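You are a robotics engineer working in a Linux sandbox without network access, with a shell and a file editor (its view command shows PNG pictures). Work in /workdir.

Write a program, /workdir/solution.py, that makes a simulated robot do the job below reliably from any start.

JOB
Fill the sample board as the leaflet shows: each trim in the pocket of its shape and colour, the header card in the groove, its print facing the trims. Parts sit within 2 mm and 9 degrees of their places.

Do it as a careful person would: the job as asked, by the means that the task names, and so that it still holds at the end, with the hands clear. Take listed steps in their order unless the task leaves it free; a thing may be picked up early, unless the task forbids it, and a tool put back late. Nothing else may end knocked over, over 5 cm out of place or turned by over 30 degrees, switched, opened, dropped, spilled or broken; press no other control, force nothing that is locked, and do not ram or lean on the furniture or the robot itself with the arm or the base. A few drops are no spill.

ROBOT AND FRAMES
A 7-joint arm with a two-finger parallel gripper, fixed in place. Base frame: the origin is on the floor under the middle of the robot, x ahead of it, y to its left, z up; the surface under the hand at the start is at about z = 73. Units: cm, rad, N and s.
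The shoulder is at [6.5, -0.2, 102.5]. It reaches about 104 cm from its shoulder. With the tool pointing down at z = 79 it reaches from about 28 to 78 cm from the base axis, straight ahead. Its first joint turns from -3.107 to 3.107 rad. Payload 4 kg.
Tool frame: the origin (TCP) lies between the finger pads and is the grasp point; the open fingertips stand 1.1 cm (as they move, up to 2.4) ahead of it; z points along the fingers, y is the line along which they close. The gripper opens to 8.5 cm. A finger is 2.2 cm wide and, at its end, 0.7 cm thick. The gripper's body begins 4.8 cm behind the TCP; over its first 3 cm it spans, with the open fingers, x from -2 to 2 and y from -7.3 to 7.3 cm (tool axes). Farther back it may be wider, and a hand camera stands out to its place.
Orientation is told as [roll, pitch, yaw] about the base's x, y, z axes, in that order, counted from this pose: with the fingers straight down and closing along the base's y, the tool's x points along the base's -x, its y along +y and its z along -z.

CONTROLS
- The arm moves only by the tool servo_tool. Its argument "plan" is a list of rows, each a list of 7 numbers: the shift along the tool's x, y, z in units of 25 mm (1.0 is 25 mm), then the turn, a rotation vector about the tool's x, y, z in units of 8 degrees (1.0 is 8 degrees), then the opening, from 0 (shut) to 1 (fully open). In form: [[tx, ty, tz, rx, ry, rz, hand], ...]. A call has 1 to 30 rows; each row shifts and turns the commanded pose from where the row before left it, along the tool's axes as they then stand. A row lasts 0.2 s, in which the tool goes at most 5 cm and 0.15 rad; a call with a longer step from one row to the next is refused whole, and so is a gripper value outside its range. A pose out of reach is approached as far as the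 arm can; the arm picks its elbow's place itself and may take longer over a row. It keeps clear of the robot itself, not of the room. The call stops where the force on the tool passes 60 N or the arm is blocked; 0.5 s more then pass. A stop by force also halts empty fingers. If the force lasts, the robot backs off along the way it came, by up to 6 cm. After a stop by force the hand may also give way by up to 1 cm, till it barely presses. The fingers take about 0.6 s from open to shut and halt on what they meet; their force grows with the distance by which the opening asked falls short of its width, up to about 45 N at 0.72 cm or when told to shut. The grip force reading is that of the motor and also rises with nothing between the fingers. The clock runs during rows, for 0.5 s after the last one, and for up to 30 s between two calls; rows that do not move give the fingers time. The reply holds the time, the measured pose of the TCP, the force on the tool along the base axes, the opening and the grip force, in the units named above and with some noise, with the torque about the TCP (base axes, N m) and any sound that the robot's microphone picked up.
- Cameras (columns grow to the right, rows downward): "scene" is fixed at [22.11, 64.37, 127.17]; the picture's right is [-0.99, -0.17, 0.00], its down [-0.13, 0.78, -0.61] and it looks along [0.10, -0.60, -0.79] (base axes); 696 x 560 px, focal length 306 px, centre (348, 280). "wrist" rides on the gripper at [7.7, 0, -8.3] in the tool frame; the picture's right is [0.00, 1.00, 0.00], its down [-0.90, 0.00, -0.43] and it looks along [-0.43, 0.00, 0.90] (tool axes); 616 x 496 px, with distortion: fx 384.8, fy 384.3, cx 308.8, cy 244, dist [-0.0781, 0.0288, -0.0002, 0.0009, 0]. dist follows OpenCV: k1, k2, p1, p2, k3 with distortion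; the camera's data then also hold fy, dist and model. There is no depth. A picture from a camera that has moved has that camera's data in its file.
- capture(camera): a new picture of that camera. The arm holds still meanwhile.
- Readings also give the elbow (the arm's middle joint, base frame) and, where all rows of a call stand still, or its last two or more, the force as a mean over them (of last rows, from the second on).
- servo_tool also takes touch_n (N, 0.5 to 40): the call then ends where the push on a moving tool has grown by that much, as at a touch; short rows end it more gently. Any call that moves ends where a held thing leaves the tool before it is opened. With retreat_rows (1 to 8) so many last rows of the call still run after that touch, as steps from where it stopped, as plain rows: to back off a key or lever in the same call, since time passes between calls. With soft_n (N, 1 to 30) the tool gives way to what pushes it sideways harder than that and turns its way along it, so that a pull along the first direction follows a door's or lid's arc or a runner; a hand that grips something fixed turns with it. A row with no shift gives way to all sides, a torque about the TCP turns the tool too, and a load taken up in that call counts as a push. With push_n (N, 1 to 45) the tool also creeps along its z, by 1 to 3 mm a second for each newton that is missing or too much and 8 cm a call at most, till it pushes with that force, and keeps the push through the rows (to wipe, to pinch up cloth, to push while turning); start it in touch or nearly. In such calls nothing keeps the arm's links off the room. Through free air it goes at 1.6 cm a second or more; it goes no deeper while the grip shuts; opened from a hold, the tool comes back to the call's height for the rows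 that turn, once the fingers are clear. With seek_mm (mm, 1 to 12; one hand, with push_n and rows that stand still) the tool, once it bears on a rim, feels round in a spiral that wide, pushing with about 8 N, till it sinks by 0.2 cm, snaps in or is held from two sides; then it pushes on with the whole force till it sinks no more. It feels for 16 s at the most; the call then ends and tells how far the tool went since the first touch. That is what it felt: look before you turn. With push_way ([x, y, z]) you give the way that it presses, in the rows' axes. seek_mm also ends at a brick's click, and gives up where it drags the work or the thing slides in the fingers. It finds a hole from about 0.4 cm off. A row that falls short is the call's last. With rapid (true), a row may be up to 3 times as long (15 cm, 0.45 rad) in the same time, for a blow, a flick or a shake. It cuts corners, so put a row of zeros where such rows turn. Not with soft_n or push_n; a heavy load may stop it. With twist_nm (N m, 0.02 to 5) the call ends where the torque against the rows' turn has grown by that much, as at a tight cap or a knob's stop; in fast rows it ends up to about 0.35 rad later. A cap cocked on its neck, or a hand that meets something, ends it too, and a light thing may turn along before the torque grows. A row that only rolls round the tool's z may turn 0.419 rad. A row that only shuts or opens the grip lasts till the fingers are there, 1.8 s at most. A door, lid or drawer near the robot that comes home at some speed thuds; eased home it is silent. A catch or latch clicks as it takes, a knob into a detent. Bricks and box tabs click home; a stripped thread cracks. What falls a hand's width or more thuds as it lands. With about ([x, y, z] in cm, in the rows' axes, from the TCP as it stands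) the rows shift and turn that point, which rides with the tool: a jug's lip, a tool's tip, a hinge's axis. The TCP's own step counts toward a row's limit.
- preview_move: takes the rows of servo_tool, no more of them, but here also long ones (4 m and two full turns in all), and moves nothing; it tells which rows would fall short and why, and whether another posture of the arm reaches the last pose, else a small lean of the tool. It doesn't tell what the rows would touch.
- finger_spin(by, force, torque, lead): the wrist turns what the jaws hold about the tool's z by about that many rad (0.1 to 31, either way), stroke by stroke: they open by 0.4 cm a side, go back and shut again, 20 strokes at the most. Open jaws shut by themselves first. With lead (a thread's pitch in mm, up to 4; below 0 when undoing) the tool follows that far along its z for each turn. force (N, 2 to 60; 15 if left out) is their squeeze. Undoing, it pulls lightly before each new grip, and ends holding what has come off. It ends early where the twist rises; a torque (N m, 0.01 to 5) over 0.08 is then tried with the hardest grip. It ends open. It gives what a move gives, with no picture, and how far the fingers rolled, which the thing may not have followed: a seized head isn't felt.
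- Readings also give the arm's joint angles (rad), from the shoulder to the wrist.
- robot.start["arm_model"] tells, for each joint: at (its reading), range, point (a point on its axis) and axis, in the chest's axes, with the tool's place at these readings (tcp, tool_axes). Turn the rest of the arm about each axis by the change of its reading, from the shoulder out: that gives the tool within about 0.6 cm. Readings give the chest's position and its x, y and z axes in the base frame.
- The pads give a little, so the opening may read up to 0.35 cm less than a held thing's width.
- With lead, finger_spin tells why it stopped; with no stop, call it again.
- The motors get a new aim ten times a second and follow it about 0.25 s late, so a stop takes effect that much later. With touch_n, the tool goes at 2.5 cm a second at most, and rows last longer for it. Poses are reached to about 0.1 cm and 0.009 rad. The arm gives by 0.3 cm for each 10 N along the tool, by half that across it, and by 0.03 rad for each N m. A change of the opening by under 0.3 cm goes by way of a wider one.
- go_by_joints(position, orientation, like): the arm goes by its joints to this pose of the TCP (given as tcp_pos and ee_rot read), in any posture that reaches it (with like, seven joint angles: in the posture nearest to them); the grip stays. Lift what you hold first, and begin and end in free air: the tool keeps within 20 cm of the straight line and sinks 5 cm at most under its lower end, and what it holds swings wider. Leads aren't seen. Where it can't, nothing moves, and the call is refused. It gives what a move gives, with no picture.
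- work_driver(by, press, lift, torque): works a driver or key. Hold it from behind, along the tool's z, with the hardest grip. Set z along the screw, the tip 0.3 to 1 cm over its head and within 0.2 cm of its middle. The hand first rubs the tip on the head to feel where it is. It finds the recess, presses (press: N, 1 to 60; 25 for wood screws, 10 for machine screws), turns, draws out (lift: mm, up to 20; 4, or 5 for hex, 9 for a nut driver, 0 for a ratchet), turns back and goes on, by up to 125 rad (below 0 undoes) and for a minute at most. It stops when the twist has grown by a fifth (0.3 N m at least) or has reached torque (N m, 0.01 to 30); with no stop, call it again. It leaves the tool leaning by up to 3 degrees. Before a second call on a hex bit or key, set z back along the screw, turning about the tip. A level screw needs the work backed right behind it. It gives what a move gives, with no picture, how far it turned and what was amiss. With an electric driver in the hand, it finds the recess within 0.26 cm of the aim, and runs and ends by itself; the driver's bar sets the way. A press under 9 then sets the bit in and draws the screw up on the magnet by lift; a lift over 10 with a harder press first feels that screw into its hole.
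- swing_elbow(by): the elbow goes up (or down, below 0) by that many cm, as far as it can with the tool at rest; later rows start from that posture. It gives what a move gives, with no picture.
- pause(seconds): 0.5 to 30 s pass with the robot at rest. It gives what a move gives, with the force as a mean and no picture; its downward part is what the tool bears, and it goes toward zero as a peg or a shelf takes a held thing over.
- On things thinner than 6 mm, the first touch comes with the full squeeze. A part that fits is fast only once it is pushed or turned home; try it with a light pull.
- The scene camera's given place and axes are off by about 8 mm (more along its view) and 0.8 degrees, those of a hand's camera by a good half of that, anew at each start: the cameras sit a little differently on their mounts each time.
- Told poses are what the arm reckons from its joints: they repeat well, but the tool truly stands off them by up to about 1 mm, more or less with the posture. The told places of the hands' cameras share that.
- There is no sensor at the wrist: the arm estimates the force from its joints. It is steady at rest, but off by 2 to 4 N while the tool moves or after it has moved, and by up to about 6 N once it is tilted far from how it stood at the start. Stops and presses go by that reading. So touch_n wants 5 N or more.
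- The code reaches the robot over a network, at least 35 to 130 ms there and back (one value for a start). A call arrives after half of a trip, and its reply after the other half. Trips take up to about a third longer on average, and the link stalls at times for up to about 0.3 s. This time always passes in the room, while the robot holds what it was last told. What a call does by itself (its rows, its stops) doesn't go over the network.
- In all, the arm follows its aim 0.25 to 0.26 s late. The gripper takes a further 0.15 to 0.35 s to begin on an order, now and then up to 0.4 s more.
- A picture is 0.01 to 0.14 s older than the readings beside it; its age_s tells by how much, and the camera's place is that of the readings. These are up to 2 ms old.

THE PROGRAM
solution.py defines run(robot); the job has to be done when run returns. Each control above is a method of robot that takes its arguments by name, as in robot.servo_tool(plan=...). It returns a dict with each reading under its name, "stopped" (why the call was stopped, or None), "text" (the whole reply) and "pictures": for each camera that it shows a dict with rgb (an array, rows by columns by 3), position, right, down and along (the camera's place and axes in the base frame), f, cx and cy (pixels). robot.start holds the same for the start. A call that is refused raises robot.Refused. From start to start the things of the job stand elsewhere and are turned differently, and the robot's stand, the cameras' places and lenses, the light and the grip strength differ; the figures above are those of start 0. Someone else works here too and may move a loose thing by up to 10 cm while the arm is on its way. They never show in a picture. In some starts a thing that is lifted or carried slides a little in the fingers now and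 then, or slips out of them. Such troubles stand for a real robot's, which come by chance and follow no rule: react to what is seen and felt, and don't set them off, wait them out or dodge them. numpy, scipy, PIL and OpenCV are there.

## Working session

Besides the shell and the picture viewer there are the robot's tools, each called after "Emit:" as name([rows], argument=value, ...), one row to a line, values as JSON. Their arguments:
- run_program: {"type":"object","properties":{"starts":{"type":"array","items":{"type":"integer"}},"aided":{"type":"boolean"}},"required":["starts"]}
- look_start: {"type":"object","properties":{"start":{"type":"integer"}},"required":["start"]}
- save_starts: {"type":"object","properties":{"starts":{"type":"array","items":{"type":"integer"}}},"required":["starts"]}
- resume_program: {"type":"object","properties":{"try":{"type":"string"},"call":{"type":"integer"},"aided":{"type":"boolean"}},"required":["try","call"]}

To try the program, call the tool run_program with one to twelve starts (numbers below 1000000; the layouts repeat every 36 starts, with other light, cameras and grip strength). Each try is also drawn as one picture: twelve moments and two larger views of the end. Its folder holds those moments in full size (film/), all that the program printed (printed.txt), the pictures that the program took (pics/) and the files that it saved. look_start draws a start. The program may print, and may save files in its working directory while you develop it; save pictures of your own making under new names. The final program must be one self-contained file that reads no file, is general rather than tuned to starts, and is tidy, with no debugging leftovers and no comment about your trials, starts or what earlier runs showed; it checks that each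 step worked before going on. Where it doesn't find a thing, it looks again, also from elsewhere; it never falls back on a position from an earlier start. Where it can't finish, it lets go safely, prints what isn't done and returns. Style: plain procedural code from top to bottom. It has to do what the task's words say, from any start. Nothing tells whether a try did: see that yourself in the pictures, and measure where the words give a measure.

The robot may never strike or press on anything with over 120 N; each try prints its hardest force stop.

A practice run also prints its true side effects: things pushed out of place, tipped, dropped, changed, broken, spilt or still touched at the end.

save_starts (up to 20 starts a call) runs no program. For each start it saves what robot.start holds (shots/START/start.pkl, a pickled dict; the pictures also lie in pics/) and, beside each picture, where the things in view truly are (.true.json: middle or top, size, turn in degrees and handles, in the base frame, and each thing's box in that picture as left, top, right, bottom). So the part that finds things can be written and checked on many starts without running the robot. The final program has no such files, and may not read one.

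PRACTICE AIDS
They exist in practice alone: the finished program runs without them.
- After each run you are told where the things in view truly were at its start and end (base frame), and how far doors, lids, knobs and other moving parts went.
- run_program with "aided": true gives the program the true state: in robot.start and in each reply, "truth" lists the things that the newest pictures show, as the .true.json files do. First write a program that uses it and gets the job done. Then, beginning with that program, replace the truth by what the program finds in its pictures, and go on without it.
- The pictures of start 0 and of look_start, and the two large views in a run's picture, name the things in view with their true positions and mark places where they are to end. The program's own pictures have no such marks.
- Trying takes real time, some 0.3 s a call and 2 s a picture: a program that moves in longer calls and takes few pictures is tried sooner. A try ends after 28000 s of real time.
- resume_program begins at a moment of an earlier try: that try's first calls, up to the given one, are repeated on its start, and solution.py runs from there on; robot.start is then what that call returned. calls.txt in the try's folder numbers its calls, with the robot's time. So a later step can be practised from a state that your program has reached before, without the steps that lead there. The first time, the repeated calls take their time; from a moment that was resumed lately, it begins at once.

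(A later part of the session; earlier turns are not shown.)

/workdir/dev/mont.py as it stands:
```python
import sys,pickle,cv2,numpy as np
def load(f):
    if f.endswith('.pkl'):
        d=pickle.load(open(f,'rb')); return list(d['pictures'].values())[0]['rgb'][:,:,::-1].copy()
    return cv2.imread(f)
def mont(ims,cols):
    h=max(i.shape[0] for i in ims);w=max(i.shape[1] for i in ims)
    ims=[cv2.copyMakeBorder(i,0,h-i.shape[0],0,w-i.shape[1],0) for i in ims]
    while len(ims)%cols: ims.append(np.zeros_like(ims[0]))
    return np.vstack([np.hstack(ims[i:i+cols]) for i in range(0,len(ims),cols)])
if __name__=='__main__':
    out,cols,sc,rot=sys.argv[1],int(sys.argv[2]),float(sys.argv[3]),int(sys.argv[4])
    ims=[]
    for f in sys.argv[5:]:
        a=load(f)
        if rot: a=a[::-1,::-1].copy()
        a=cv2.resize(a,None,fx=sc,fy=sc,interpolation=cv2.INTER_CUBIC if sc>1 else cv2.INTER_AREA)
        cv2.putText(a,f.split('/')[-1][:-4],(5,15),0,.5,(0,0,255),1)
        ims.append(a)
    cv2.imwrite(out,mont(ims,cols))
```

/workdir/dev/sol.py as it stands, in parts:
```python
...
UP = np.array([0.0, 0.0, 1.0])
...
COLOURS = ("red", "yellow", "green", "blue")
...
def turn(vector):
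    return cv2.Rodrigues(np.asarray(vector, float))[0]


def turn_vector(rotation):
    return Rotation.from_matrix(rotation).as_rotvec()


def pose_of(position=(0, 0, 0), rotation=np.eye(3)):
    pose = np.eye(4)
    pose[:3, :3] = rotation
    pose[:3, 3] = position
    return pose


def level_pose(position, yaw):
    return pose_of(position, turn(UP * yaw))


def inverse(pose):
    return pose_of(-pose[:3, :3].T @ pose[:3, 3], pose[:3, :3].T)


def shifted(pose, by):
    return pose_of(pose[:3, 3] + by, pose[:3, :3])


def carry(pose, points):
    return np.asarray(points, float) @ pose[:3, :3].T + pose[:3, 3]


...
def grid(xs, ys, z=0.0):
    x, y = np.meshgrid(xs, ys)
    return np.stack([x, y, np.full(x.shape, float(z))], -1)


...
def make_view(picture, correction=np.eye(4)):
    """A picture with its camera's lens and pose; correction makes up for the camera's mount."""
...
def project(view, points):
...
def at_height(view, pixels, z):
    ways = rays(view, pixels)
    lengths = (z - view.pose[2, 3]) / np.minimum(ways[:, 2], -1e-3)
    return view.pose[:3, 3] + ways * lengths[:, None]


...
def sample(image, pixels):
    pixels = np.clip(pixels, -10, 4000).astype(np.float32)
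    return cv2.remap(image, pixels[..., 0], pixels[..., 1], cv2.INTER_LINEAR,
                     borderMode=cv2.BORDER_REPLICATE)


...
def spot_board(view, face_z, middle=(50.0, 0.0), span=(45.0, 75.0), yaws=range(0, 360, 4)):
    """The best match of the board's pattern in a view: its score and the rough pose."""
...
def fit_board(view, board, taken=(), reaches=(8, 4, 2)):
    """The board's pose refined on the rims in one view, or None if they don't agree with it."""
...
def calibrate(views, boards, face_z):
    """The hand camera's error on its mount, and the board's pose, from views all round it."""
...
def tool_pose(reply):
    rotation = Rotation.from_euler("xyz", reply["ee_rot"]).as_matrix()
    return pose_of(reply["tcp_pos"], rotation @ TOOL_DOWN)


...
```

Emit:
run_program(starts=[7,9,14,17,22,13], aided=true)

```text
start 7: the program ran to its end; ended at 43 s after 30 calls; force stops 0; side effects: none; picture: runs/006_start7/film.png
truly, at the start (base frame, cm): red buckle middle [56.7, 8.4, 74.0], turned -128.0 degrees; yellow buckle middle [37.3, 43.6, 74.0], turned 144.0 degrees; green buckle middle [19.0, 33.6, 73.6], turned 104.0 degrees; blue buckle middle [48.8, 2.6, 73.6], turned -31.0 degrees; red bell end middle [60.7, 0.3, 74.0], turned -54.0 degrees; yellow bell end middle [42.6, 9.9, 74.0], turned 44.0 degrees; blue bell end middle [66.4, 29.3, 74.0], turned 10.0 degrees; red twin lock middle [15.8, 41.0, 74.3], turned 155.0 degrees; yellow twin lock middle [30.4, 22.0, 74.3], turned 82.0 degrees; green twin lock middle [35.8, 17.9, 74.3], turned 20.0 degrees; blue twin lock middle [82.1, 23.3, 74.3], turned 76.0 degrees; red drum lock middle [68.4, 32.6, 74.4], turned 46.0 degrees; yellow drum lock middle [47.2, 50.9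, 74.4], turned 135.0 degrees; green drum lock middle [75.7, 14.7, 74.4], turned -179.0 degrees; blue drum lock middle [67.8, 17.9, 74.8], turned -63.0 degrees; header card middle [58.9, 38.7, 76.5], turned -56.0 degrees
truly, at the end (base frame, cm): red buckle middle [56.7, 8.4, 74.0], turned -128.0 degrees; yellow buckle middle [37.3, 43.6, 74.0], turned 144.0 degrees; green buckle middle [19.0, 33.6, 73.6], turned 104.0 degrees; blue buckle middle [48.8, 2.6, 73.6], turned -31.0 degrees; red bell end middle [60.7, 0.3, 74.0], turned -54.0 degrees; yellow bell end middle [42.6, 9.9, 74.0], turned 44.0 degrees; blue bell end middle [66.4, 29.3, 74.0], turned 10.0 degrees; red twin lock middle [15.8, 41.0, 74.3], turned 155.0 degrees; yellow twin lock middle [30.4, 22.0, 74.3], turned 82.0 degrees; green twin lock middle [35.8, 17.9, 74.3], turned 20.0 degrees; blue twin lock middle [82.1, 23.3, 74.3], turned 76.0 degrees; yellow drum lock middle [47.2, 50.9, 74.4], turned 135.0 degrees; green drum lock middle [75.7, 14.7, 74.4], turned -179.0 degrees; blue drum lock middle [67.8, 17.9, 74.8], turned -63.0 degrees; header card middle [58.9, 38.7, 76.5], turned -56.0 degrees; black trim tray middle [62.8, 13.6, 73.5], turned -45.0 degrees
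fly [0.06 0.  ] 2.52 [0.557, 0.59, 0.159, 1.419, -0.246, 1.361, 2.594]
0.8445390462875366 [46.94 26.47 75.47]
fly [0.08 0.  ] 1.1 [0.929, 0.641, 0.511, 1.593, -0.353, 1.004, 1.4]
0.7389605641365051 [46.18 26.96 75.62]
fly [0.   0.01] -0.04 [1.171, 0.407, 0.763, 2.059, -0.653, 0.513, 0.609]
0.7551564574241638 [46.08 27.39 75.48]
fly [0.08 0.  ] -1.12 [1.155, 0.801, 1.051, 1.607, -0.737, 1.18, -0.501]
0.7183341979980469 [46.96 27.64 75.52]
fly [0.09 0.  ] -2.34 [1.274, 0.929, 1.335, 1.669, -0.93, 1.323, -1.543]
0.7846676111221313 [47.3  27.06 75.54]
[ 0.43 -0.16  0.63] [0.58 0.31 0.71] [46.72 27.1  74.8 ] -45.3646976351299 0.20352205232797776
[ 7.75  0.09 -8.2 ] [-19.92 -19.97  88.48]
[ 7.76 -0.09 -8.24] [-19.88 -19.95  88.44]
[ 7.62 -0.08 -8.23] [-19.99 -20.06  88.48]
[ 7.58 -0.03 -8.19] [-20.05 -20.05  88.49]
[ 7.63  0.08 -8.22] [-20.   -19.95  88.45]
fly [0.13 0.  ] -2.37 [1.253, 1.059, 1.229, 1.721, -1.075, 1.199, -1.501]
face 74.73832192447006 [-0.4, -0.2, 0.9]
[ 0.63 -0.33  1.45] [0.9  0.67 3.22] [46.71 27.09 74.74] -47.39864324220304 0.966236559829127
fly [0.07 0.  ] -0.01 [0.768, -0.068, 0.223, 2.377, 0.044, 0.394, -0.04]
fly [0.05 0.01] -0.0 [1.052, 0.01, -0.106, 2.302, -0.017, 0.398, 0.024]
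fly [0.04 0.01] -0.0 [1.056, 0.307, 0.009, 1.925, -0.01, 0.476, 0.017]
fly [0.08 0.  ] -0.0 [0.998, 0.599, 0.026, 1.435, -0.026, 0.675, 0.023]
fly [0.06 0.01] -0.0 [0.675, 0.543, 0.086, 1.536, -0.094, 0.627, 0.079]
fly [0.16 0.01] -0.0 [0.41, 0.702, 0.173, 1.244, -0.178, 0.777, 0.12]
fly [0.13 0.  ] -0.0 [0.354, 0.415, 0.19, 1.763, -0.166, 0.541, 0.148]
fly [0.07 0.  ] -0.0 [0.279, 0.162, 0.258, 2.135, -0.134, 0.419, 0.136]
real 33 cpu 3

start 9: the program ran to its end; ended at 42 s after 30 calls; force stops 0; side effects: none; picture: runs/006_start9/film.png
truly, at the start (base frame, cm): red buckle middle [67.9, 29.1, 73.6], turned 132.0 degrees; yellow buckle middle [35.1, 63.9, 73.6], turned -41.0 degrees; green buckle middle [27.6, 21.8, 73.6], turned 141.0 degrees; blue buckle middle [79.9, 23.0, 73.6], turned -117.0 degrees; red bell end middle [33.3, 14.7, 74.0], turned 158.0 degrees; yellow bell end middle [26.3, 33.7, 74.4], turned 125.0 degrees; green bell end middle [49.8, 49.8, 74.0], turned 174.0 degrees; blue bell end middle [65.7, 3.3, 74.0], turned -11.0 degrees; red twin lock middle [17.3, 38.4, 74.3], turned -125.0 degrees; yellow twin lock middle [40.0, 15.8, 74.3], turned -123.0 degrees; green twin lock middle [31.5, 33.2, 74.7], turned -16.0 degrees; blue twin lock middle [72.4, 25.5, 74.3], turned 109.0 degrees; red drum lock middle [67.5, 22.4, 74.8], turned 63.0 degrees; yellow drum lock middle [41.8, 44.3, 74.8], turned 31.0 degrees; green drum lock middle [54.4, -0.9, 73.9], turned -45.0 degrees; blue drum lock middle [62.0, 38.5, 74.4], turned -21.0 degrees
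truly, at the end (base frame, cm): red buckle middle [67.9, 29.1, 73.6], turned 132.0 degrees; yellow buckle middle [35.1, 63.9, 73.6], turned -41.0 degrees; green buckle middle [27.6, 21.8, 73.6], turned 141.0 degrees; blue buckle middle [79.9, 23.0, 73.6], turned -117.0 degrees; red bell end middle [33.3, 14.7, 74.0], turned 158.0 degrees; yellow bell end middle [26.3, 33.7, 74.4], turned 125.0 degrees; green bell end middle [49.8, 49.8, 74.0], turned 174.0 degrees; blue bell end middle [65.7, 3.3, 74.0], turned -11.0 degrees; red twin lock middle [17.3, 38.4, 74.3], turned -125.0 degrees; yellow twin lock middle [40.0, 15.8, 74.3], turned -123.0 degrees; green twin lock middle [31.5, 33.2, 74.7], turned -16.0 degrees; blue twin lock middle [72.4, 25.5, 74.3], turned 109.0 degrees; red drum lock middle [67.5, 22.4, 74.8], turned 63.0 degrees; yellow drum lock middle [41.8, 44.3, 74.8], turned 31.0 degrees; green drum lock middle [54.4, -0.9, 73.9], turned -45.0 degrees; blue drum lock middle [62.0, 38.5, 74.4], turned -21.0 degrees
fly [0.09 0.01] -2.51 [0.874, 0.644, 0.346, 1.344, -0.016, 1.372, -2.347]
0.8715528249740601 [47.06 26.9  74.7 ]
fly [0.12 0.  ] -1.1 [0.511, 0.63, -0.04, 1.567, 0.026, 0.948, -1.114]
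0.775638997554779 [47.05 27.17 74.68]
fly [0.1 0. ] -0.02 [0.367, 0.398, -0.295, 2.018, 0.332, 0.41, -0.325]
0.771303117275238 [46.87 27.25 74.67]
fly [0.02 0.  ] 1.08 [0.239, 0.73, -0.661, 1.555, 0.499, 1.033, 0.675]
0.840726912021637 [46.75 27.12 74.63]
fly [0.1 0. ] 2.31 [0.051, 0.801, -0.981, 1.655, 0.737, 1.096, 1.684]
0.8261286616325378 [46.8  26.94 74.67]
[ 0.09  0.04 -0.09] [-0.18  0.16 -0.98] [46.9  27.07 74.8 ] -44.479241813983656 0.16548523787905894
[ 7.61 -0.07 -8.26] [-20.03 -20.04  88.47]
[ 7.72 -0.11 -8.19] [-19.95 -20.02  88.47]
[ 7.73 -0.01 -8.16] [-19.93 -20.    88.4 ]
[ 7.78  0.09 -8.17] [-19.99 -19.94  88.46]
[ 7.64  0.1  -8.2 ] [-19.99 -19.97  88.43]
fly [0.07 0.01] 2.35 [0.079, 0.929, -0.878, 1.663, 0.841, 0.974, 1.662]
face 74.78832192447005 [-1.2, 1.0, 0.8]
[ 0.1   0.02 -0.08] [-0.25  0.16 -0.96] [46.9  27.07 74.79] -44.61068312367878 0.24518820938374625
fly [0.03 0.  ] -0.01 [-0.108, -0.042, -0.593, 2.34, -0.093, 0.403, 0.103]
fly [0.11 0.  ] -0.01 [0.216, 0.003, -0.932, 2.309, -0.003, 0.393, 0.016]
fly [0.04 0.  ] -0.01 [0.555, 0.365, -0.656, 1.932, 0.513, 0.529, -0.466]
fly [0.17 0.  ] -0.0 [0.675, 0.66, -0.565, 1.44, 0.557, 0.742, -0.41]
fly [0.1 0. ] -0.0 [0.344, 0.602, -0.482, 1.511, 0.468, 0.682, -0.36]
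fly [0.06 0.  ] -0.0 [0.14, 0.756, -0.401, 1.194, 0.398, 0.82, -0.253]
fly [0.12 0.  ] -0.0 [-0.056, 0.475, -0.417, 1.707, 0.384, 0.586, -0.326]
fly [0.15 0.01] -0.01 [-0.297, 0.218, -0.426, 2.08, 0.257, 0.431, -0.244]
real 29 cpu 3

start 14: the program ran to its end; ended at 40 s after 30 calls; force stops 0; side effects: none; picture: runs/006_start14/film.png
truly, at the start (base frame, cm): red buckle middle [31.4, -44.1, 73.6], turned -60.0 degrees; yellow buckle middle [46.4, -1.2, 74.0], turned 73.0 degrees; green buckle middle [32.1, -10.6, 73.6], turned -95.0 degrees; blue buckle middle [74.5, -42.3, 73.6], turned -139.0 degrees; red bell end middle [53.8, -49.4, 74.0], turned 64.0 degrees; green bell end middle [65.0, 12.9, 74.0], turned -163.0 degrees; blue bell end middle [45.1, -38.9, 74.4], turned -150.0 degrees; red twin lock middle [30.7, 7.6, 74.3], turned -16.0 degrees; yellow twin lock middle [64.0, 4.9, 73.6], turned -84.0 degrees; green twin lock middle [62.8, -7.1, 74.3], turned -147.0 degrees; blue twin lock middle [57.3, -41.6, 74.7], turned 78.0 degrees; red drum lock middle [66.9, -42.5, 74.4], turned -94.0 degrees; yellow drum lock middle [31.9, -16.7, 74.4], turned -169.0 degrees; green drum lock middle [46.9, -44.6, 74.8], turned -11.0 degrees; blue drum lock middle [57.9, -48.5, 74.4], turned 117.0 degrees; header card middle [61.6, -19.8, 76.5], turned -99.0 degrees
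truly, at the end (base frame, cm): red buckle middle [31.4, -44.1, 73.6], turned -60.0 degrees; blue buckle middle [74.5, -42.3, 73.6], turned -139.0 degrees; red bell end middle [53.8, -49.4, 74.0], turned 64.0 degrees; blue bell end middle [45.1, -38.9, 74.4], turned -150.0 degrees; yellow twin lock middle [64.0, 4.9, 73.6], turned -84.0 degrees; green twin lock middle [62.8, -7.1, 74.3], turned -147.0 degrees; blue twin lock middle [57.3, -41.6, 74.7], turned 78.0 degrees; red drum lock middle [66.9, -42.5, 74.4], turned -94.0 degrees; yellow drum lock middle [31.9, -16.7, 74.4], turned -169.0 degrees; green drum lock middle [46.9, -44.6, 74.8], turned -11.0 degrees; blue drum lock middle [57.9, -48.5, 74.4], turned 117.0 degrees; header card middle [61.6, -19.8, 76.5], turned -99.0 degrees; black trim tray middle [49.0, -39.8, 73.5], turned -90.0 degrees; sample board middle [47.3, -19.0, 74.2], turned -90.0 degrees; folded teal t-shirt middle [48.8, -63.8, 76.1], turned -89.0 degrees; folded teal t-shirt middle [48.6, -63.5, 74.0], turned -91.0 degrees
fly [0.04 0.  ] -2.51 [0.283, 0.85, 1.197, 1.401, -0.536, 1.491, -1.89]
0.7845554351806641 [ 47.06 -19.7   75.49]
fly [0.05 0.  ] -1.06 [0.009, 0.641, 0.782, 1.709, -0.517, 1.014, -0.592]
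0.7736899256706238 [ 47.88 -19.47  75.37]
fly [0.03 0.  ] 0.04 [-0.099, 0.318, 0.436, 2.122, -0.419, 0.408, 0.435]
0.7124674320220947 [ 47.79 -18.4   75.55]
fly [0.04 0.01] 1.09 [-0.236, 0.548, 0.201, 1.695, -0.126, 0.913, 1.208]
0.7731430530548096 [ 47.26 -17.97  75.38]
fly [0.12 0.  ] 2.32 [-0.476, 0.499, -0.143, 1.798, 0.096, 0.85, 2.227]
0.7714793682098389 [ 46.38 -18.53  75.44]
[0.48 0.29 0.79] [-0.    0.42 -0.27] [ 47.21 -18.88  74.8 ] -90.00434733498909 0.23438888985165657
[ 7.65  0.11 -8.19] [-19.93 -20.03  88.31]
[ 7.57  0.06 -8.18] [-19.9  -19.98  88.35]
[ 7.58 -0.08 -8.19] [-19.99 -19.99  88.28]
[ 7.73 -0.1  -8.17] [-20.   -19.9   88.39]
[ 7.85 -0.01 -8.17] [-20.11 -20.    88.36]
fly [0.07 0.  ] 2.37 [-0.504, 0.672, -0.105, 1.815, 0.106, 0.663, 2.279]
face 74.85832192447006 [0.4, 2.2, 1.7]
[0.7  0.79 1.6 ] [ 0.6   1.41 -1.78] [ 47.26 -18.9   74.86] -88.69837705956186 1.5355542892683212
fly [0.05 0.  ] -0.0 [-0.288, -0.127, 0.265, 2.416, 0.101, 0.415, -0.105]
fly [0.14 0.01] -1.45 [-0.248, -0.206, -0.74, 2.428, 0.342, 0.6, -1.117]
fly [0.06 0.  ] -0.0 [-0.354, 0.129, -0.513, 2.187, 0.185, 0.407, -0.176]
fly [0.13 0.01] -0.0 [-0.209, 0.449, -0.426, 1.751, 0.377, 0.567, -0.318]
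fly [0.09 0.  ] -0.0 [-0.538, 0.475, -0.332, 1.686, 0.3, 0.579, -0.25]
fly [0.07 0.  ] -0.0 [-0.733, 0.705, -0.26, 1.253, 0.26, 0.775, -0.169]
fly [0.09 0.  ] -0.0 [-0.901, 0.452, -0.229, 1.703, 0.204, 0.565, -0.169]
fly [0.12 0.01] -0.0 [-1.14, 0.251, -0.232, 2.012, 0.148, 0.447, -0.134]
real 28 cpu 3

start 17: the program ran to its end; ended at 44 s after 30 calls; force stops 0; side effects: none; picture: runs/006_start17/film.png
truly, at the start (base frame, cm): red buckle middle [70.1, 15.2, 73.6], turned 99.0 degrees; yellow buckle middle [30.5, 60.5, 73.6], turned 62.0 degrees; green buckle middle [33.2, 75.5, 73.6], turned 11.0 degrees; blue buckle middle [31.0, 32.8, 73.6], turned -139.0 degrees; red bell end middle [59.4, 15.1, 74.4], turned 131.0 degrees; yellow bell end middle [35.0, 43.1, 74.0], turned 140.0 degrees; green bell end middle [61.5, 51.8, 74.0], turned -52.0 degrees; blue bell end middle [31.3, 15.8, 74.0], turned 177.0 degrees; red twin lock middle [32.2, 50.7, 74.3], turned -79.0 degrees; yellow twin lock middle [27.8, 66.2, 74.3], turned 156.0 degrees; green twin lock middle [60.9, 60.4, 74.7], turned 158.0 degrees; blue twin lock middle [49.9, 10.7, 74.3], turned 165.0 degrees; red drum lock middle [28.3, 25.6, 74.4], turned 150.0 degrees; yellow drum lock middle [55.5, 56.7, 74.8], turned 92.0 degrees; green drum lock middle [54.3, 19.3, 74.8], turned 44.0 degrees; blue drum lock middle [64.1, 25.5, 74.4], turned -139.0 degrees
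truly, at the end (base frame, cm): red buckle middle [70.1, 15.2, 73.6], turned 99.0 degrees; yellow buckle middle [30.5, 60.5, 73.6], turned 62.0 degrees; green buckle middle [33.2, 75.5, 73.6], turned 11.0 degrees; blue buckle middle [31.0, 32.8, 73.6], turned -139.0 degrees; red bell end middle [59.4, 15.1, 74.4], turned 131.0 degrees; yellow bell end middle [35.0, 43.1, 74.0], turned 140.0 degrees; green bell end middle [61.5, 51.8, 74.0], turned -52.0 degrees; blue bell end middle [31.3, 15.8, 74.0], turned 177.0 degrees; red twin lock middle [32.2, 50.7, 74.3], turned -79.0 degrees; yellow twin lock middle [27.8, 66.2, 74.3], turned 156.0 degrees; green twin lock middle [60.9, 60.4, 74.7], turned 158.0 degrees; blue twin lock middle [49.9, 10.7, 74.3], turned 165.0 degrees; red drum lock middle [28.3, 25.6, 74.4], turned 150.0 degrees; yellow drum lock middle [55.5, 56.7, 74.8], turned 92.0 degrees; green drum lock middle [54.3, 19.3, 74.8], turned 44.0 degrees; blue drum lock middle [64.1, 25.5, 74.4], turned -139.0 degrees
fly [0.06 0.  ] 2.46 [0.426, 1.004, -0.866, 0.843, 0.473, 1.656, 2.117]
0.7770505547523499 [46.81 40.69 75.13]
fly [0.05 0.  ] 1.11 [0.564, 0.866, -0.531, 1.192, 0.426, 1.194, 0.833]
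0.8027822375297546 [46.84 41.44 74.98]
fly [0.04 0.  ] 0.01 [0.635, 0.55, -0.229, 1.721, 0.243, 0.546, -0.204]
0.7274963855743408 [47.51 41.51 75.21]
fly [0.04 0.  ] -1.09 [0.78, 0.82, 0.061, 1.155, -0.047, 1.168, -1.056]
0.734991192817688 [48.06 41.05 75.07]
fly [0.09 0.  ] -2.31 [0.93, 0.782, 0.36, 1.279, -0.281, 1.131, -2.108]
0.7918932437896729 [47.65 40.4  75.05]
[0.41 0.57 0.44] [ 0.26 -0.25 -0.48] [47.34 40.98 74.8 ] -89.75313442808306 0.25656917395484
[ 7.58 -0.03 -8.23] [-19.91 -20.08  88.27]
[ 7.72  0.08 -8.16] [-19.98 -19.99  88.25]
[ 7.79  0.05 -8.17] [-20.04 -20.06  88.32]
[ 7.86 -0.02 -8.17] [-20.02 -19.94  88.29]
[ 7.77 -0.1  -8.19] [-19.92 -19.9   88.24]
fly [0.08 0.  ] -2.34 [0.956, 0.894, 0.335, 1.325, -0.319, 0.972, -2.119]
face 74.82832192447006 [0.6, -0.6, 0.1]
[0.78 0.72 0.76] [-0.03 -0.78 -0.43] [47.32 40.97 74.83] -90.0448941279355 0.6550844257390769
fly [0.03 0.  ] 0.0 [0.696, 0.251, -0.3, 2.019, 0.192, 0.449, -0.18]
fly [0.1 0. ] 0.0 [0.981, 0.689, -0.3, 1.293, 0.29, 0.756, -0.195]
fly [0.06 0.01] 0.0 [0.862, 0.869, -0.262, 0.934, 0.253, 0.923, -0.12]
fly [0.18 0.01] 0.0 [0.768, 1.037, -0.227, 0.625, 0.232, 0.97, -0.079]
fly [0.09 0.  ] 0.0 [0.506, 0.675, -0.194, 1.299, 0.192, 0.744, -0.131]
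fly [0.13 0.  ] 0.0 [0.218, 0.482, -0.134, 1.642, 0.122, 0.59, -0.099]
fly [0.12 0.01] 0.0 [0.225, 0.202, -0.201, 2.075, 0.093, 0.435, -0.086]
fly [0.09 0.  ] 0.0 [0.222, -0.112, -0.297, 2.405, -0.147, 0.412, 0.173]
real 33 cpu 3

start 22: the program ran to its end; ended at 44 s after 30 calls; force stops 0; side effects: none; picture: runs/006_start22/film.png
truly, at the start (base frame, cm): red buckle middle [61.2, 24.0, 74.0], turned 116.0 degrees; yellow buckle middle [33.6, 54.0, 74.0], turned 38.0 degrees; green buckle middle [14.8, 46.5, 73.6], turned -50.0 degrees; blue buckle middle [80.1, 31.5, 73.6], turned 118.0 degrees; red bell end middle [33.8, 28.3, 74.0], turned 109.0 degrees; yellow bell end middle [52.8, 53.0, 74.0], turned 150.0 degrees; green bell end middle [27.4, 31.4, 74.0], turned 45.0 degrees; blue bell end middle [63.5, 8.9, 73.7], turned -148.0 degrees; red twin lock middle [22.8, 35.8, 74.3], turned 96.0 degrees; yellow twin lock middle [36.6, 58.8, 74.7], turned -79.0 degrees; green twin lock middle [42.8, 63.1, 74.3], turned -15.0 degrees; blue twin lock middle [51.3, 3.9, 74.3], turned 165.0 degrees; red drum lock middle [43.8, 12.8, 74.4], turned 92.0 degrees; yellow drum lock middle [13.9, 41.2, 74.4], turned -41.0 degrees; green drum lock middle [69.2, 13.6, 74.4], turned -27.0 degrees; blue drum lock middle [71.1, 33.6, 74.4], turned 45.0 degrees
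truly, at the end (base frame, cm): red buckle middle [61.2, 24.0, 74.0], turned 116.0 degrees; yellow buckle middle [33.6, 54.0, 74.0], turned 38.0 degrees; green buckle middle [14.8, 46.5, 73.6], turned -50.0 degrees; blue buckle middle [80.1, 31.5, 73.6], turned 118.0 degrees; red bell end middle [33.8, 28.3, 74.0], turned 109.0 degrees; yellow bell end middle [52.8, 53.0, 74.0], turned 150.0 degrees; green bell end middle [27.4, 31.4, 74.0], turned 45.0 degrees; blue bell end middle [63.5, 8.9, 73.7], turned -148.0 degrees; red twin lock middle [22.8, 35.8, 74.3], turned 96.0 degrees; yellow twin lock middle [36.6, 58.8, 74.7], turned -79.0 degrees; green twin lock middle [42.8, 63.1, 74.3], turned -15.0 degrees; blue twin lock middle [51.3, 3.9, 74.3], turned 165.0 degrees; red drum lock middle [43.8, 12.8, 74.4], turned 92.0 degrees; yellow drum lock middle [13.9, 41.2, 74.4], turned -41.0 degrees; green drum lock middle [69.2, 13.6, 74.4], turned -27.0 degrees; blue drum lock middle [71.1, 33.6, 74.4], turned 45.0 degrees
fly [0.08 0.  ] 2.49 [0.236, 0.869, -0.824, 1.129, 0.38, 1.506, 2.1]
0.8318622708320618 [46.85 34.3  75.01]
fly [0.02 0.  ] 1.09 [0.494, 0.749, -0.428, 1.393, 0.323, 1.068, 0.85]
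0.7936263084411621 [46.91 34.19 75.07]
fly [0.06 0.01] -0.01 [0.604, 0.447, -0.124, 1.892, 0.122, 0.457, -0.115]
0.7486583590507507 [46.74 33.9  75.02]
fly [0.09 0.  ] -1.1 [0.764, 0.7, 0.183, 1.419, -0.134, 1.035, -0.991]
0.7462987899780273 [46.64 33.97 75.03]
fly [0.05 0.  ] -2.33 [0.96, 0.679, 0.497, 1.529, -0.36, 1.026, -2.03]
0.8147596716880798 [46.54 34.17 75.06]
[-0.24 -0.08  0.21] [ 0.11  0.13 -0.21] [46.73 34.13 74.8 ] -44.94544296705276 0.19178063872677997
[ 7.73  0.07 -8.16] [-20.07 -20.07  88.41]
[ 7.81 -0.05 -8.21] [-20.02 -19.99  88.39]
[ 7.69 -0.12 -8.19] [-20.1  -19.94  88.42]
[ 7.57 -0.07 -8.18] [-19.97 -19.91  88.33]
[ 7.59  0.09 -8.22] [-19.89 -20.04  88.31]
fly [0.05 0.  ] -2.36 [0.956, 0.82, 0.447, 1.539, -0.422, 0.885, -2.021]
face 74.70832192447006 [3.3, 0.5, 1.8]
[-0.27 -0.16  0.31] [ 0.01  0.17 -0.26] [46.73 34.14 74.71] -44.89385958791402 0.16236669081664115
fly [0.04 0.  ] -0.01 [0.632, 0.044, -0.044, 2.271, 0.012, 0.393, -0.01]
fly [0.12 0.  ] -0.01 [0.953, 0.143, -0.305, 2.161, 0.122, 0.414, -0.119]
fly [0.05 0.  ] -0.0 [0.962, 0.426, -0.215, 1.752, 0.187, 0.543, -0.155]
fly [0.09 0.01] -0.0 [0.956, 0.731, -0.188, 1.199, 0.182, 0.792, -0.11]
fly [0.08 0.01] -0.0 [0.646, 0.649, -0.126, 1.346, 0.115, 0.721, -0.08]
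fly [0.19 0.  ] -0.0 [0.398, 0.78, -0.063, 1.089, 0.059, 0.84, -0.033]
fly [0.19 0.01] -0.0 [0.297, 0.478, -0.061, 1.655, 0.045, 0.578, -0.03]
fly [0.16 0.01] -0.01 [0.169, 0.215, -0.04, 2.063, 0.005, 0.433, 0.002]
real 33 cpu 3

start 13: the program ran to its end; ended at 43 s after 30 calls; force stops 0; side effects: none; picture: runs/006_start13/film.png
truly, at the start (base frame, cm): red buckle middle [80.1, 34.1, 73.6], turned 153.0 degrees; yellow buckle middle [41.8, 77.9, 73.6], turned 50.0 degrees; green buckle middle [30.0, 35.8, 73.6], turned -9.0 degrees; blue buckle middle [69.1, 34.4, 74.0], turned 73.0 degrees; red bell end middle [38.4, 21.6, 74.0], turned -161.0 degrees; yellow bell end middle [13.8, 48.2, 74.0], turned -53.0 degrees; green bell end middle [24.3, 59.2, 74.0], turned -28.0 degrees; blue bell end middle [58.1, 55.8, 74.0], turned -133.0 degrees; red twin lock middle [26.8, 52.7, 74.7], turned -167.0 degrees; yellow twin lock middle [35.9, 53.3, 74.7], turned -83.0 degrees; green twin lock middle [36.8, 68.9, 74.3], turned -179.0 degrees; blue twin lock middle [61.7, 14.3, 74.3], turned 75.0 degrees; red drum lock middle [71.7, 29.5, 74.8], turned -19.0 degrees; yellow drum lock middle [48.3, 19.2, 74.4], turned 144.0 degrees; green drum lock middle [58.5, 19.7, 74.8], turned -32.0 degrees; blue drum lock middle [66.3, 21.1, 74.4], turned 135.0 degrees
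truly, at the end (base frame, cm): red buckle middle [80.1, 34.1, 73.6], turned 153.0 degrees; yellow buckle middle [41.8, 77.9, 73.6], turned 50.0 degrees; green buckle middle [30.0, 35.8, 73.6], turned -9.0 degrees; blue buckle middle [69.1, 34.4, 74.0], turned 73.0 degrees; red bell end middle [38.4, 21.6, 74.0], turned -161.0 degrees; yellow bell end middle [13.8, 48.2, 74.0], turned -53.0 degrees; green bell end middle [24.3, 59.2, 74.0], turned -28.0 degrees; blue bell end middle [58.1, 55.8, 74.0], turned -133.0 degrees; red twin lock middle [26.8, 52.7, 74.7], turned -167.0 degrees; yellow twin lock middle [35.9, 53.3, 74.7], turned -83.0 degrees; green twin lock middle [36.8, 68.9, 74.3], turned -179.0 degrees; blue twin lock middle [61.7, 14.3, 74.3], turned 75.0 degrees; red drum lock middle [71.7, 29.5, 74.8], turned -19.0 degrees; yellow drum lock middle [48.3, 19.2, 74.4], turned 144.0 degrees; green drum lock middle [58.5, 19.7, 74.8], turned -32.0 degrees; blue drum lock middle [66.3, 21.1, 74.4], turned 135.0 degrees
fly [0.1 0. ] 2.44 [0.422, 1.143, -1.197, 0.703, 0.785, 1.796, 2.037]
0.8779224753379822 [47.18 41.42 74.55]
fly [0.05 0.  ] 1.1 [0.436, 0.995, -0.902, 1.164, 0.754, 1.304, 0.646]
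0.8241114020347595 [47.17 40.85 74.72]
fly [0.09 0.  ] 0.02 [0.347, 0.634, -0.66, 1.733, 0.698, 0.623, -0.571]
0.7640566229820251 [46.65 40.67 74.56]
fly [0.1 0. ] -1.1 [0.552, 0.843, -0.408, 1.213, 0.33, 1.152, -1.312]
0.7804672122001648 [46.28 41.07 74.74]
fly [0.07 0.  ] -2.33 [0.709, 0.749, -0.108, 1.326, 0.086, 1.07, -2.395]
0.807208240032196 [46.48 41.61 74.74]
[-0.3  -0.28 -0.28] [ 0.2   0.09 -0.17] [46.75 41.17 74.8 ] -44.52494111664598 0.16970093071042747
[ 7.73 -0.07 -8.18] [-20.04 -20.07  88.28]
[ 7.66 -0.05 -8.24] [-20.   -19.91  88.36]
[ 7.59  0.02 -8.27] [-19.93 -19.91  88.3 ]
[ 7.68  0.08 -8.24] [-19.99 -20.02  88.25]
[ 7.75  0.07 -8.2 ] [-20.02 -20.06  88.26]
fly [0.03 0.  ] -2.36 [0.744, 0.883, -0.086, 1.323, 0.082, 0.939, -2.409]
face 74.76832192447006 [-0.2, -0.8, -0.7]
[-0.52 -0.51 -0.33] [-0.05  0.38 -0.25] [46.73 41.17 74.77] -44.43371727627183 0.49115995865131146
fly [0.06 0.  ] 0.0 [0.075, 0.225, -0.822, 2.136, 0.45, 0.443, -0.426]
fly [0.05 0.01] 0.0 [0.637, 0.38, -0.827, 1.967, 0.637, 0.552, -0.586]
fly [0.14 0.01] 0.0 [0.724, 0.66, -0.735, 1.518, 0.695, 0.754, -0.518]
fly [0.01 0.  ] 0.0 [0.859, 0.962, -0.679, 0.876, 0.681, 1.026, -0.312]
fly [0.08 0.01] 0.0 [0.496, 0.843, -0.649, 1.124, 0.641, 0.908, -0.367]
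fly [0.08 0.  ] 0.0 [0.29, 0.937, -0.602, 0.897, 0.604, 1.0, -0.286]
fly [0.13 0.  ] 0.0 [0.058, 0.618, -0.627, 1.538, 0.597, 0.71, -0.457]
fly [0.14 0.  ] 0.0 [-0.195, 0.326, -0.672, 1.99, 0.483, 0.497, -0.442]
real 32 cpu 3
```

```bash
cd /workdir; cat > dev/t_mount.py <<'EOF'
from sol import *
import pickle
np.set_printoptions(suppress=True,precision=3,linewidth=200)
for s in (7,9,14,17,22,13):
    L=pickle.load(open(f'/workdir/runs/006_start{s}/log.pkl','rb'));A=[];b=[];Rm=[]
    for n,kw,r in L:
        if 'tcp_pos' in r: T=tool_pose(r)
        if 'wrist' in r['pictures']:
            p=r['pictures']['wrist'];A.append(np.c_[T[:3,:3],np.eye(3)]);b.append(p['position']-T[:3,3]);Rm.append(turn_vector(T[:3,:3].T@np.array([p['right'],p['down'],p['along']]).T))
    x=np.linalg.lstsq(np.vstack(A),np.concatenate(b),rcond=None)[0];res=(np.vstack(A)@x-np.concatenate(b)).reshape(-1,3)
    print(s,x,res.std(0),np.mean(Rm,0),np.std(Rm,0))
    if s==7: print(res.T)
print(turn(np.mean(Rm,0)))
EOF
python3 dev/t_mount.py
```

```text
7 [ 7.685 -0.002 -8.315 -0.073  0.072 -0.097] [0.024 0.018 0.019] [-0.349 -0.349  1.544] [0.001 0.001 0.001]
[[ 0.005  0.005  0.023 -0.008  0.002 -0.008 -0.017 -0.01   0.003  0.032 -0.017  0.058 -0.036 -0.033]
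 [-0.007 -0.034  0.013  0.026 -0.004  0.005 -0.017  0.004  0.029  0.003  0.021 -0.006 -0.006 -0.026]
 [ 0.003 -0.    -0.017  0.003  0.028 -0.006 -0.014 -0.011 -0.004 -0.041 -0.     0.029 -0.001  0.033]]
9 [ 7.698  0.002 -8.32   0.076  0.087 -0.133] [0.018 0.018 0.02 ] [-0.348 -0.349  1.543] [0.001 0.001 0.001]
14 [ 7.696 -0.004 -8.309 -0.042  0.105 -0.131] [0.017 0.017 0.017] [-0.349 -0.348  1.542] [0.001 0.001 0.001]
17 [ 7.751 -0.015 -8.299  0.109 -0.004 -0.119] [0.016 0.021 0.016] [-0.349 -0.35   1.541] [0.001 0.001 0.001]
22 [ 7.683 -0.005 -8.308 -0.071  0.103 -0.109] [0.014 0.013 0.016] [-0.349 -0.348  1.543] [0.001 0.001 0.001]
13 [ 7.696  0.001 -8.34  -0.057 -0.054 -0.124] [0.021 0.025 0.026] [-0.349 -0.349  1.541] [0.001 0.001 0.001]
[[ 0.001 -0.903 -0.43 ]
 [ 1.     0.001  0.   ]
 [ 0.    -0.43   0.903]]
```

```bash
cd /workdir; cat > dev/t_fix.py <<'EOF'
from sol import *
import pickle
from mont import mont
np.set_printoptions(suppress=True,precision=3,linewidth=200)
for s in (7,9,14,17,22,13):
    D=pickle.load(open(f'/workdir/runs/006_start{s}/survey.pkl','rb'));B=[]
    for v in D['views']: v.rgb=v.rgb.astype(np.float32);v.pose=v.told
    for v in D['views'][:5]: B.append(fit_board(v,spot_board(v,74.8,D['board'][:2,3],(24,24))[1]))
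    for z in (74.6,74.7,74.8,74.9,75):
        for v in D['views']: v.pose=v.told
        print(round(calibrate(D['views'][:5],B,z)[2],3),end=' ')
    for v in D['views']: v.pose=v.told
    c,b,e=calibrate(D['views'][:5],B,74.7);print(s,e,c[:3,3])
    for v in D['views']: v.pose=v.told@c
    D['board']=b;D['correction']=c
    pickle.dump(D,open(f'/workdir/dev/sv{s}.pkl','wb'))
D=pickle.load(open('/workdir/dev/sv9.pkl','rb'));ims=[]
for v in D['views'][5:]+D['views'][:1]:
    im=v.rgb.clip(0,255).astype(np.uint8)[:,:,::-1].copy();cv2.drawContours(im,cv2.findContours(v.hidden,0,1)[0],-1,(0,255,0));ims.append(im)
cv2.imwrite('/workdir/v/a.png',mont(ims,3))
EOF
python3 dev/t_fix.py
```

```text
0.142 0.141 0.203 0.283 0.35 7 0.14116992555375288 [ 0.421 -0.255  0.722]
0.152 0.132 0.165 0.209 0.256 9 0.1323270622300745 [ 0.098 -0.051  0.012]
0.165 0.18 0.236 0.284 0.335 14 0.17974847937795513 [0.492 0.2   0.89 ]
0.353 0.301 0.256 0.225 0.221 17 0.3011831727861817 [0.403 0.476 0.537]
0.125 0.135 0.191 0.255 0.311 22 0.1354890462510579 [-0.254 -0.169  0.31 ]
0.167 0.149 0.17 0.218 0.259 13 0.14884516070201295 [-0.327 -0.376 -0.178]
```

View /workdir/v/a.png

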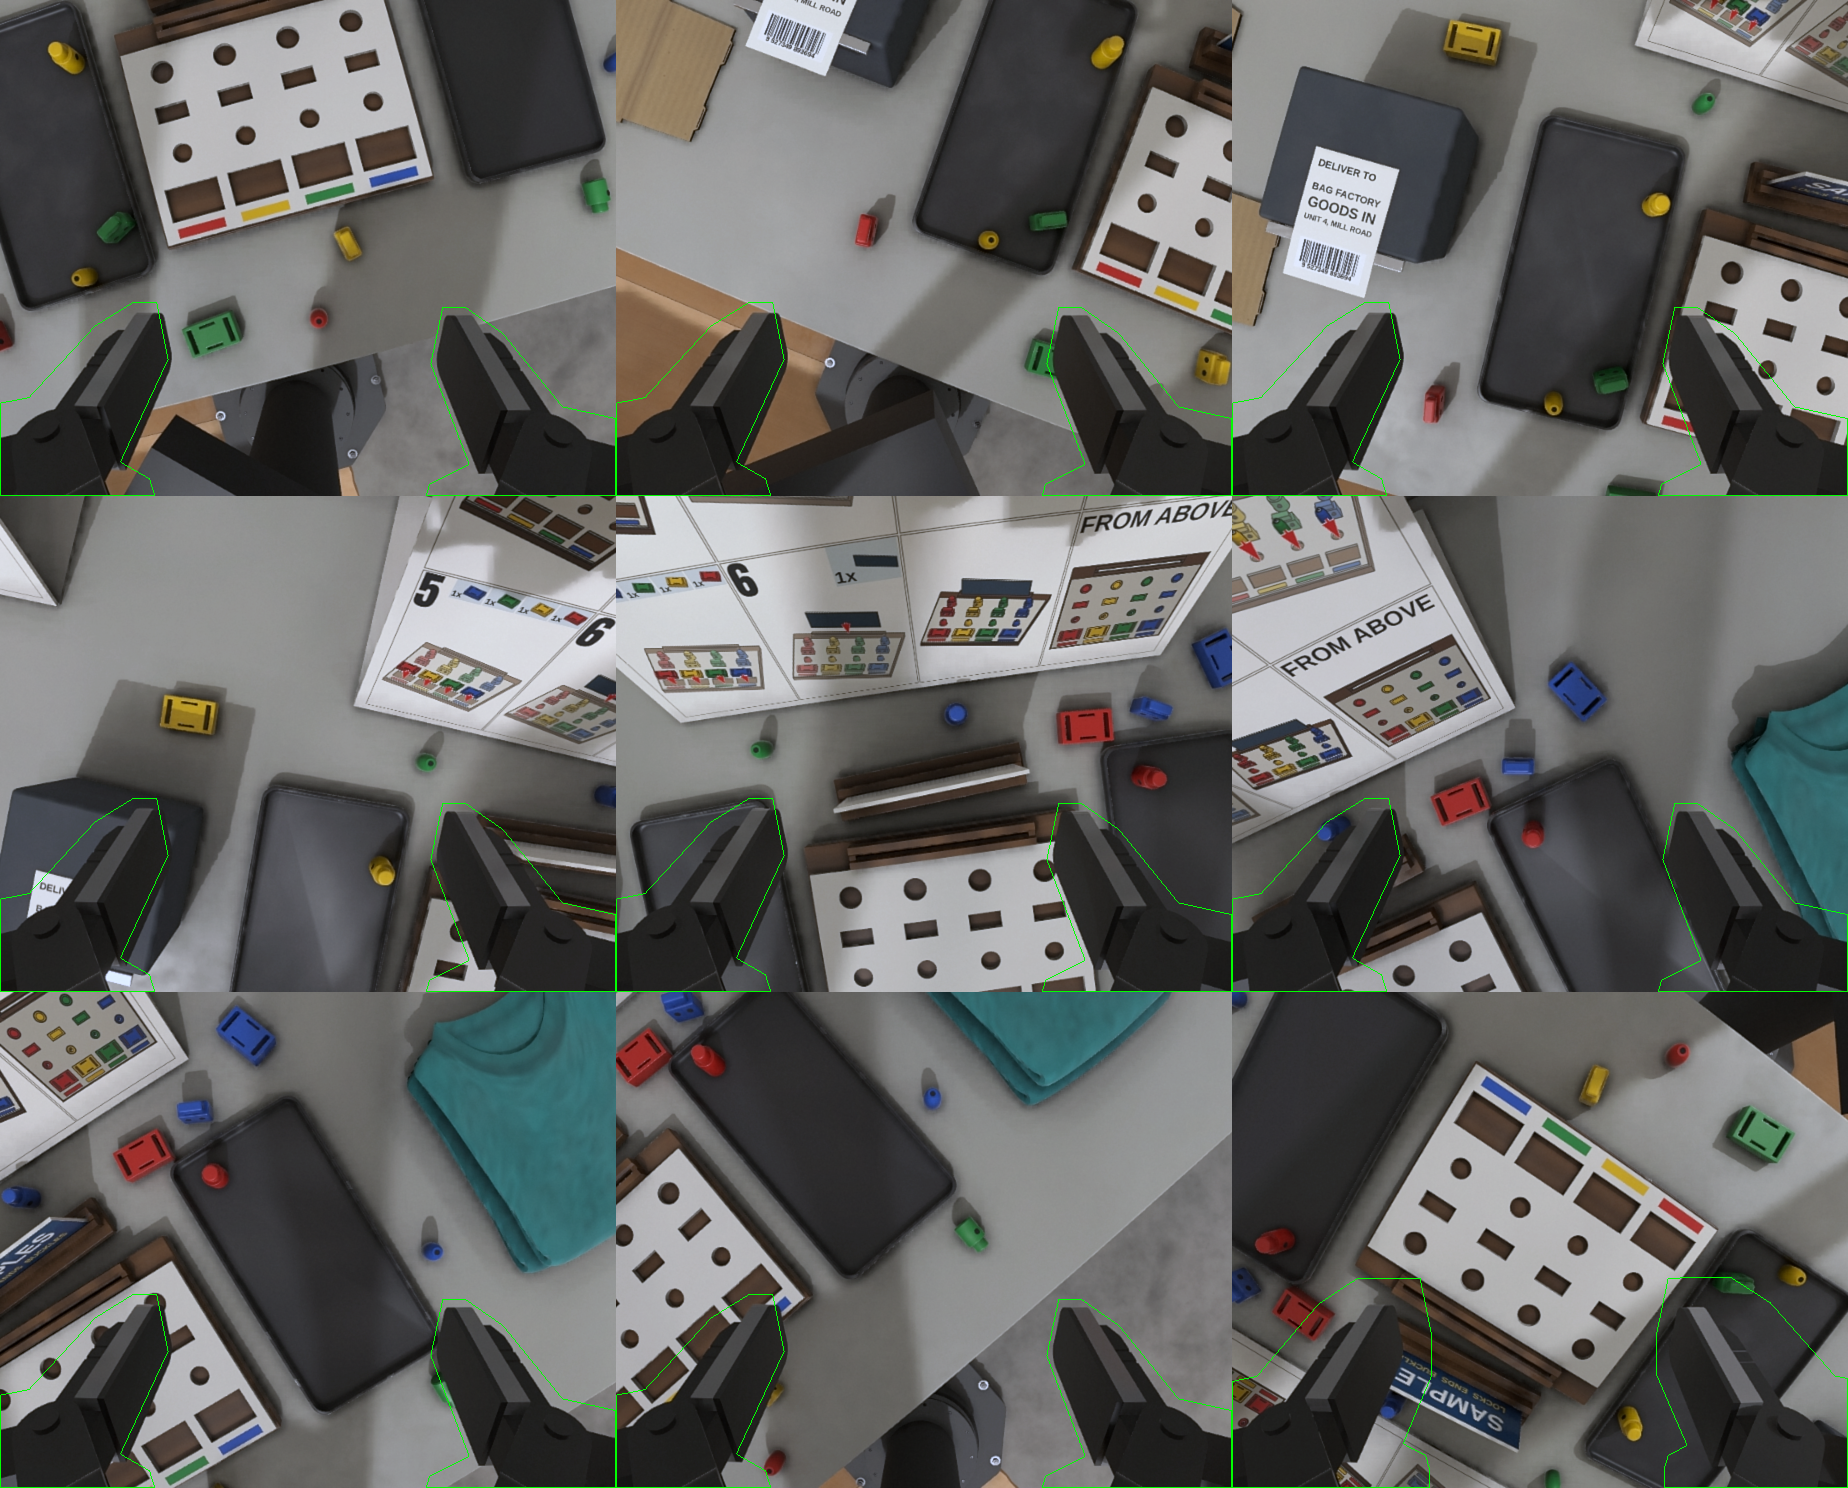

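```bash
cd /workdir; cat > dev/t_tri.py <<'EOF'
from sol import *
import pickle,json
np.set_printoptions(suppress=True,precision=2,linewidth=200)
D=pickle.load(open('/workdir/dev/sv9.pkl','rb'));V=D['views'][5:];T=inverse(shifted(D['board'],-1.8*UP))
def tri(name,*obs,V=V,T=T):
    if len(obs)==2 and not isinstance(obs[1],tuple):
        k,u,v=obs[0];print(name,carry(T,at_height(V[k],[[u,v]],inverse(T)[2,3]+obs[1])[0]));return
    s=least_squares(lambda x:np.concatenate([project(V[k],x)-[u,v] for k,u,v in obs]),at_height(V[obs[0][0]],[obs[0][1:]],76)[0]);print(name,carry(T,s.x),abs(s.fun).max().round(1))
tri('label fr',(1,210,75),(2,133,297));tri('label fl',(1,130,47),(2,51,272));tri('plate',(1,248,54),(2,169,272))
tri('box blt',(2,70,67),(3,14,293));tri('box brb',(2,247,138),(3,204,313));tri('box frb',(1,276,87),(2,213,258));tri('box blb',(3,68,282),0)
tri('box brt',(2,230,108),7);tri('box flt',(2,28,216),7)
tri('leaf bl',(3,355,210),(4,67,226));tri('leaf br',(5,282,212),(6,188,66));tri('leaf F',(4,468,30),(5,55,180));tri('other leaflet',(3,57,109),0)
tri('table edge',(1,0,248),0);tri('table edge',(1,440,420),0);tri('shirt',(6,527,280),(7,413,112));tri('shirt',(5,500,250),(6,407,80))
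e,b,B=pickle.load(open('/workdir/dev/cal3b.pkl','rb'))
V3=[make_view(pickle.load(open(f'/workdir/runs/003_start3/a{k}.pkl','rb'))['pictures']['wrist'],pose_of(e[:3],turn(e[3:]))) for k in range(11)];T3=inverse(level_pose([b[0],b[1],72.98],b[2]))
tri('leaf tl',(6,615-199,495-89),(8,615-41,495-92),V=V3,T=T3);tri('leaf bl',(5,615-198,495-335),(7,615-40,495-333),V=V3,T=T3);tri('leaf br',(9,615-521,495-348),(4,87,116),V=V3,T=T3)
# colour stats
for c in COLOURS:
    out=[]
    for s in range(24):
        d=pickle.load(open(f'/workdir/shots/{s}/start.pkl','rb'));v=make_view(d['pictures']['wrist']);h=cv2.cvtColor(cv2.GaussianBlur(v.rgb,(0,0),.7)/255,cv2.COLOR_RGB2HSV)
        for x in json.load(open(f'/workdir/shots/{s}/pics/000_wrist.true.json'))['things']:
            if x['name'].startswith(c) and 'box' in x:
                l,t,r,bb=x['box'];p=h[max(t,0):bb,max(l,0):r].reshape(-1,3);p=p[p[:,1]>.3]
                if len(p)<100: continue
                hh=(p[:,0]+60)%360-60;out.append([*np.percentile(hh,[10,50,90]),*np.percentile(p[:,1],[25,50]),*np.percentile(p[:,2],[10,50])])
    print(c,len(out));print(np.percentile(out,[0,5,50,95,100],axis=0))
for s in (7,9,14,17,22,13):
    D=pickle.load(open(f'/workdir/dev/sv{s}.pkl','rb'));V=D['views'][5:];o=[]
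    for k,p in ((0,[2.7,-6,-.4]),(6,[39,0,2.4]),(1,[-50,-10,-1.8]),(6,[20,-3,-1.4]),(2,[-35,8,5.2]),(0,[0,0,0])):
        u=project(V[k],carry(D['board'],p+grid(np.linspace(-.5,.5,5),np.linspace(-.5,.5,5))));o.append(cv2.cvtColor(sample(V[k].rgb,u).mean((0,1),keepdims=True).astype(np.float32)/255,cv2.COLOR_RGB2HSV)[0,0])
    print(s,*o)
EOF
python3 dev/t_tri.py
```

```text
label fr [-34.49  -3.62   7.37] 1.0
label fl [-40.65  -3.69   7.12] 0.3
plate [-32.63  -1.29   7.26] 1.6
box blt [-43.26  10.36   7.17] 0.4
box brb [-31.43  10.33   0.22] 0.8
box frb [-31.54  -0.35   0.31] 1.3
box blb [-43.83  10.2    0.  ]
box brt [-31.69  10.59   7.  ]
box flt [-43.38  -0.42   7.  ]
leaf bl [-20.68  21.65   0.39] 1.4
leaf br [21.05 21.37  0.57] 0.1
leaf F [10.53 27.7  11.89] 3.0
other leaflet [-48.14  24.88   0.  ]
table edge [-49.59 -22.46   0.  ]
table edge [ -7.44 -22.02   0.  ]
shirt [35.94 -9.32  1.23] 1.7
shirt [36.46 10.52  0.62] 1.1
leaf tl [-21.2  34.2  26.4] 0.1
leaf bl [-21.54  19.09   0.38] 0.6
leaf br [20.87 18.46  0.11] 0.5
red 51
[[-2.08  0.75  1.46  0.46  0.57  0.18  0.28]
 [-1.47  1.06  2.04  0.48  0.61  0.19  0.3 ]
 [ 0.37  1.67  3.14  0.58  0.68  0.29  0.46]
 [ 1.77  2.95  6.29  0.65  0.72  0.44  0.66]
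 [ 1.93  4.13  9.1   0.69  0.77  0.52  0.75]]
yellow 41
[[ 0.24 22.05 45.02  0.43  0.54  0.17  0.31]
 [41.2  44.03 45.25  0.46  0.6   0.2   0.39]
 [43.26 46.05 47.3   0.6   0.73  0.35  0.58]
 [44.54 47.29 49.83  0.69  0.77  0.49  0.69]
 [44.93 50.15 52.07  0.72  0.81  0.52  0.75]]
green 45
[[117.36 126.34 129.48   0.39   0.46   0.13   0.23]
 [120.18 127.68 130.49   0.41   0.48   0.17   0.25]
 [127.15 131.89 133.96   0.47   0.53   0.24   0.37]
 [131.65 134.25 136.6    0.52   0.58   0.37   0.52]
 [134.   135.64 137.58   0.52   0.59   0.45   0.58]]
blue 56
[[  7.76 128.87 225.68   0.35   0.42   0.1    0.23]
 [222.87 224.26 225.99   0.47   0.6    0.2    0.3 ]
 [224.05 225.1  226.76   0.55   0.66   0.28   0.46]
 [224.73 225.77 228.38   0.64   0.71   0.4    0.54]
 [224.98 226.19 229.37   0.69   0.73   0.46   0.62]]
7 [22.49  0.38  0.25] [184.47   0.55   0.33] [32.98  0.34  0.48] [349.56   0.07   0.1 ] [218.62   0.15   0.25] [222.73   0.02   0.62]
9 [23.17  0.37  0.32] [184.28   0.53   0.42] [34.9   0.34  0.59] [293.56   0.02   0.17] [218.61   0.14   0.3 ] [234.3    0.01   0.74]
14 [23.39  0.37  0.21] [184.14   0.54   0.39] [33.32  0.34  0.54] [225.02   0.47   0.31] [218.65   0.15   0.31] [232.56   0.01   0.7 ]
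17 [23.18  0.38  0.28] [214.19   0.01   0.21] [34.81  0.04  0.4 ] [237.53   0.05   0.2 ] [218.22   0.15   0.26] [246.01   0.01   0.68]
22 [23.48  0.38  0.31] [184.27   0.53   0.41] [34.7   0.33  0.65] [238.56   0.06   0.24] [217.06   0.14   0.31] [34.84  0.01  0.67]
13 [23.86  0.35  0.24] [182.42   0.54   0.33] [33.43  0.33  0.66] [234.24   0.06   0.24] [217.3    0.15   0.32] [261.62   0.     0.76]
```

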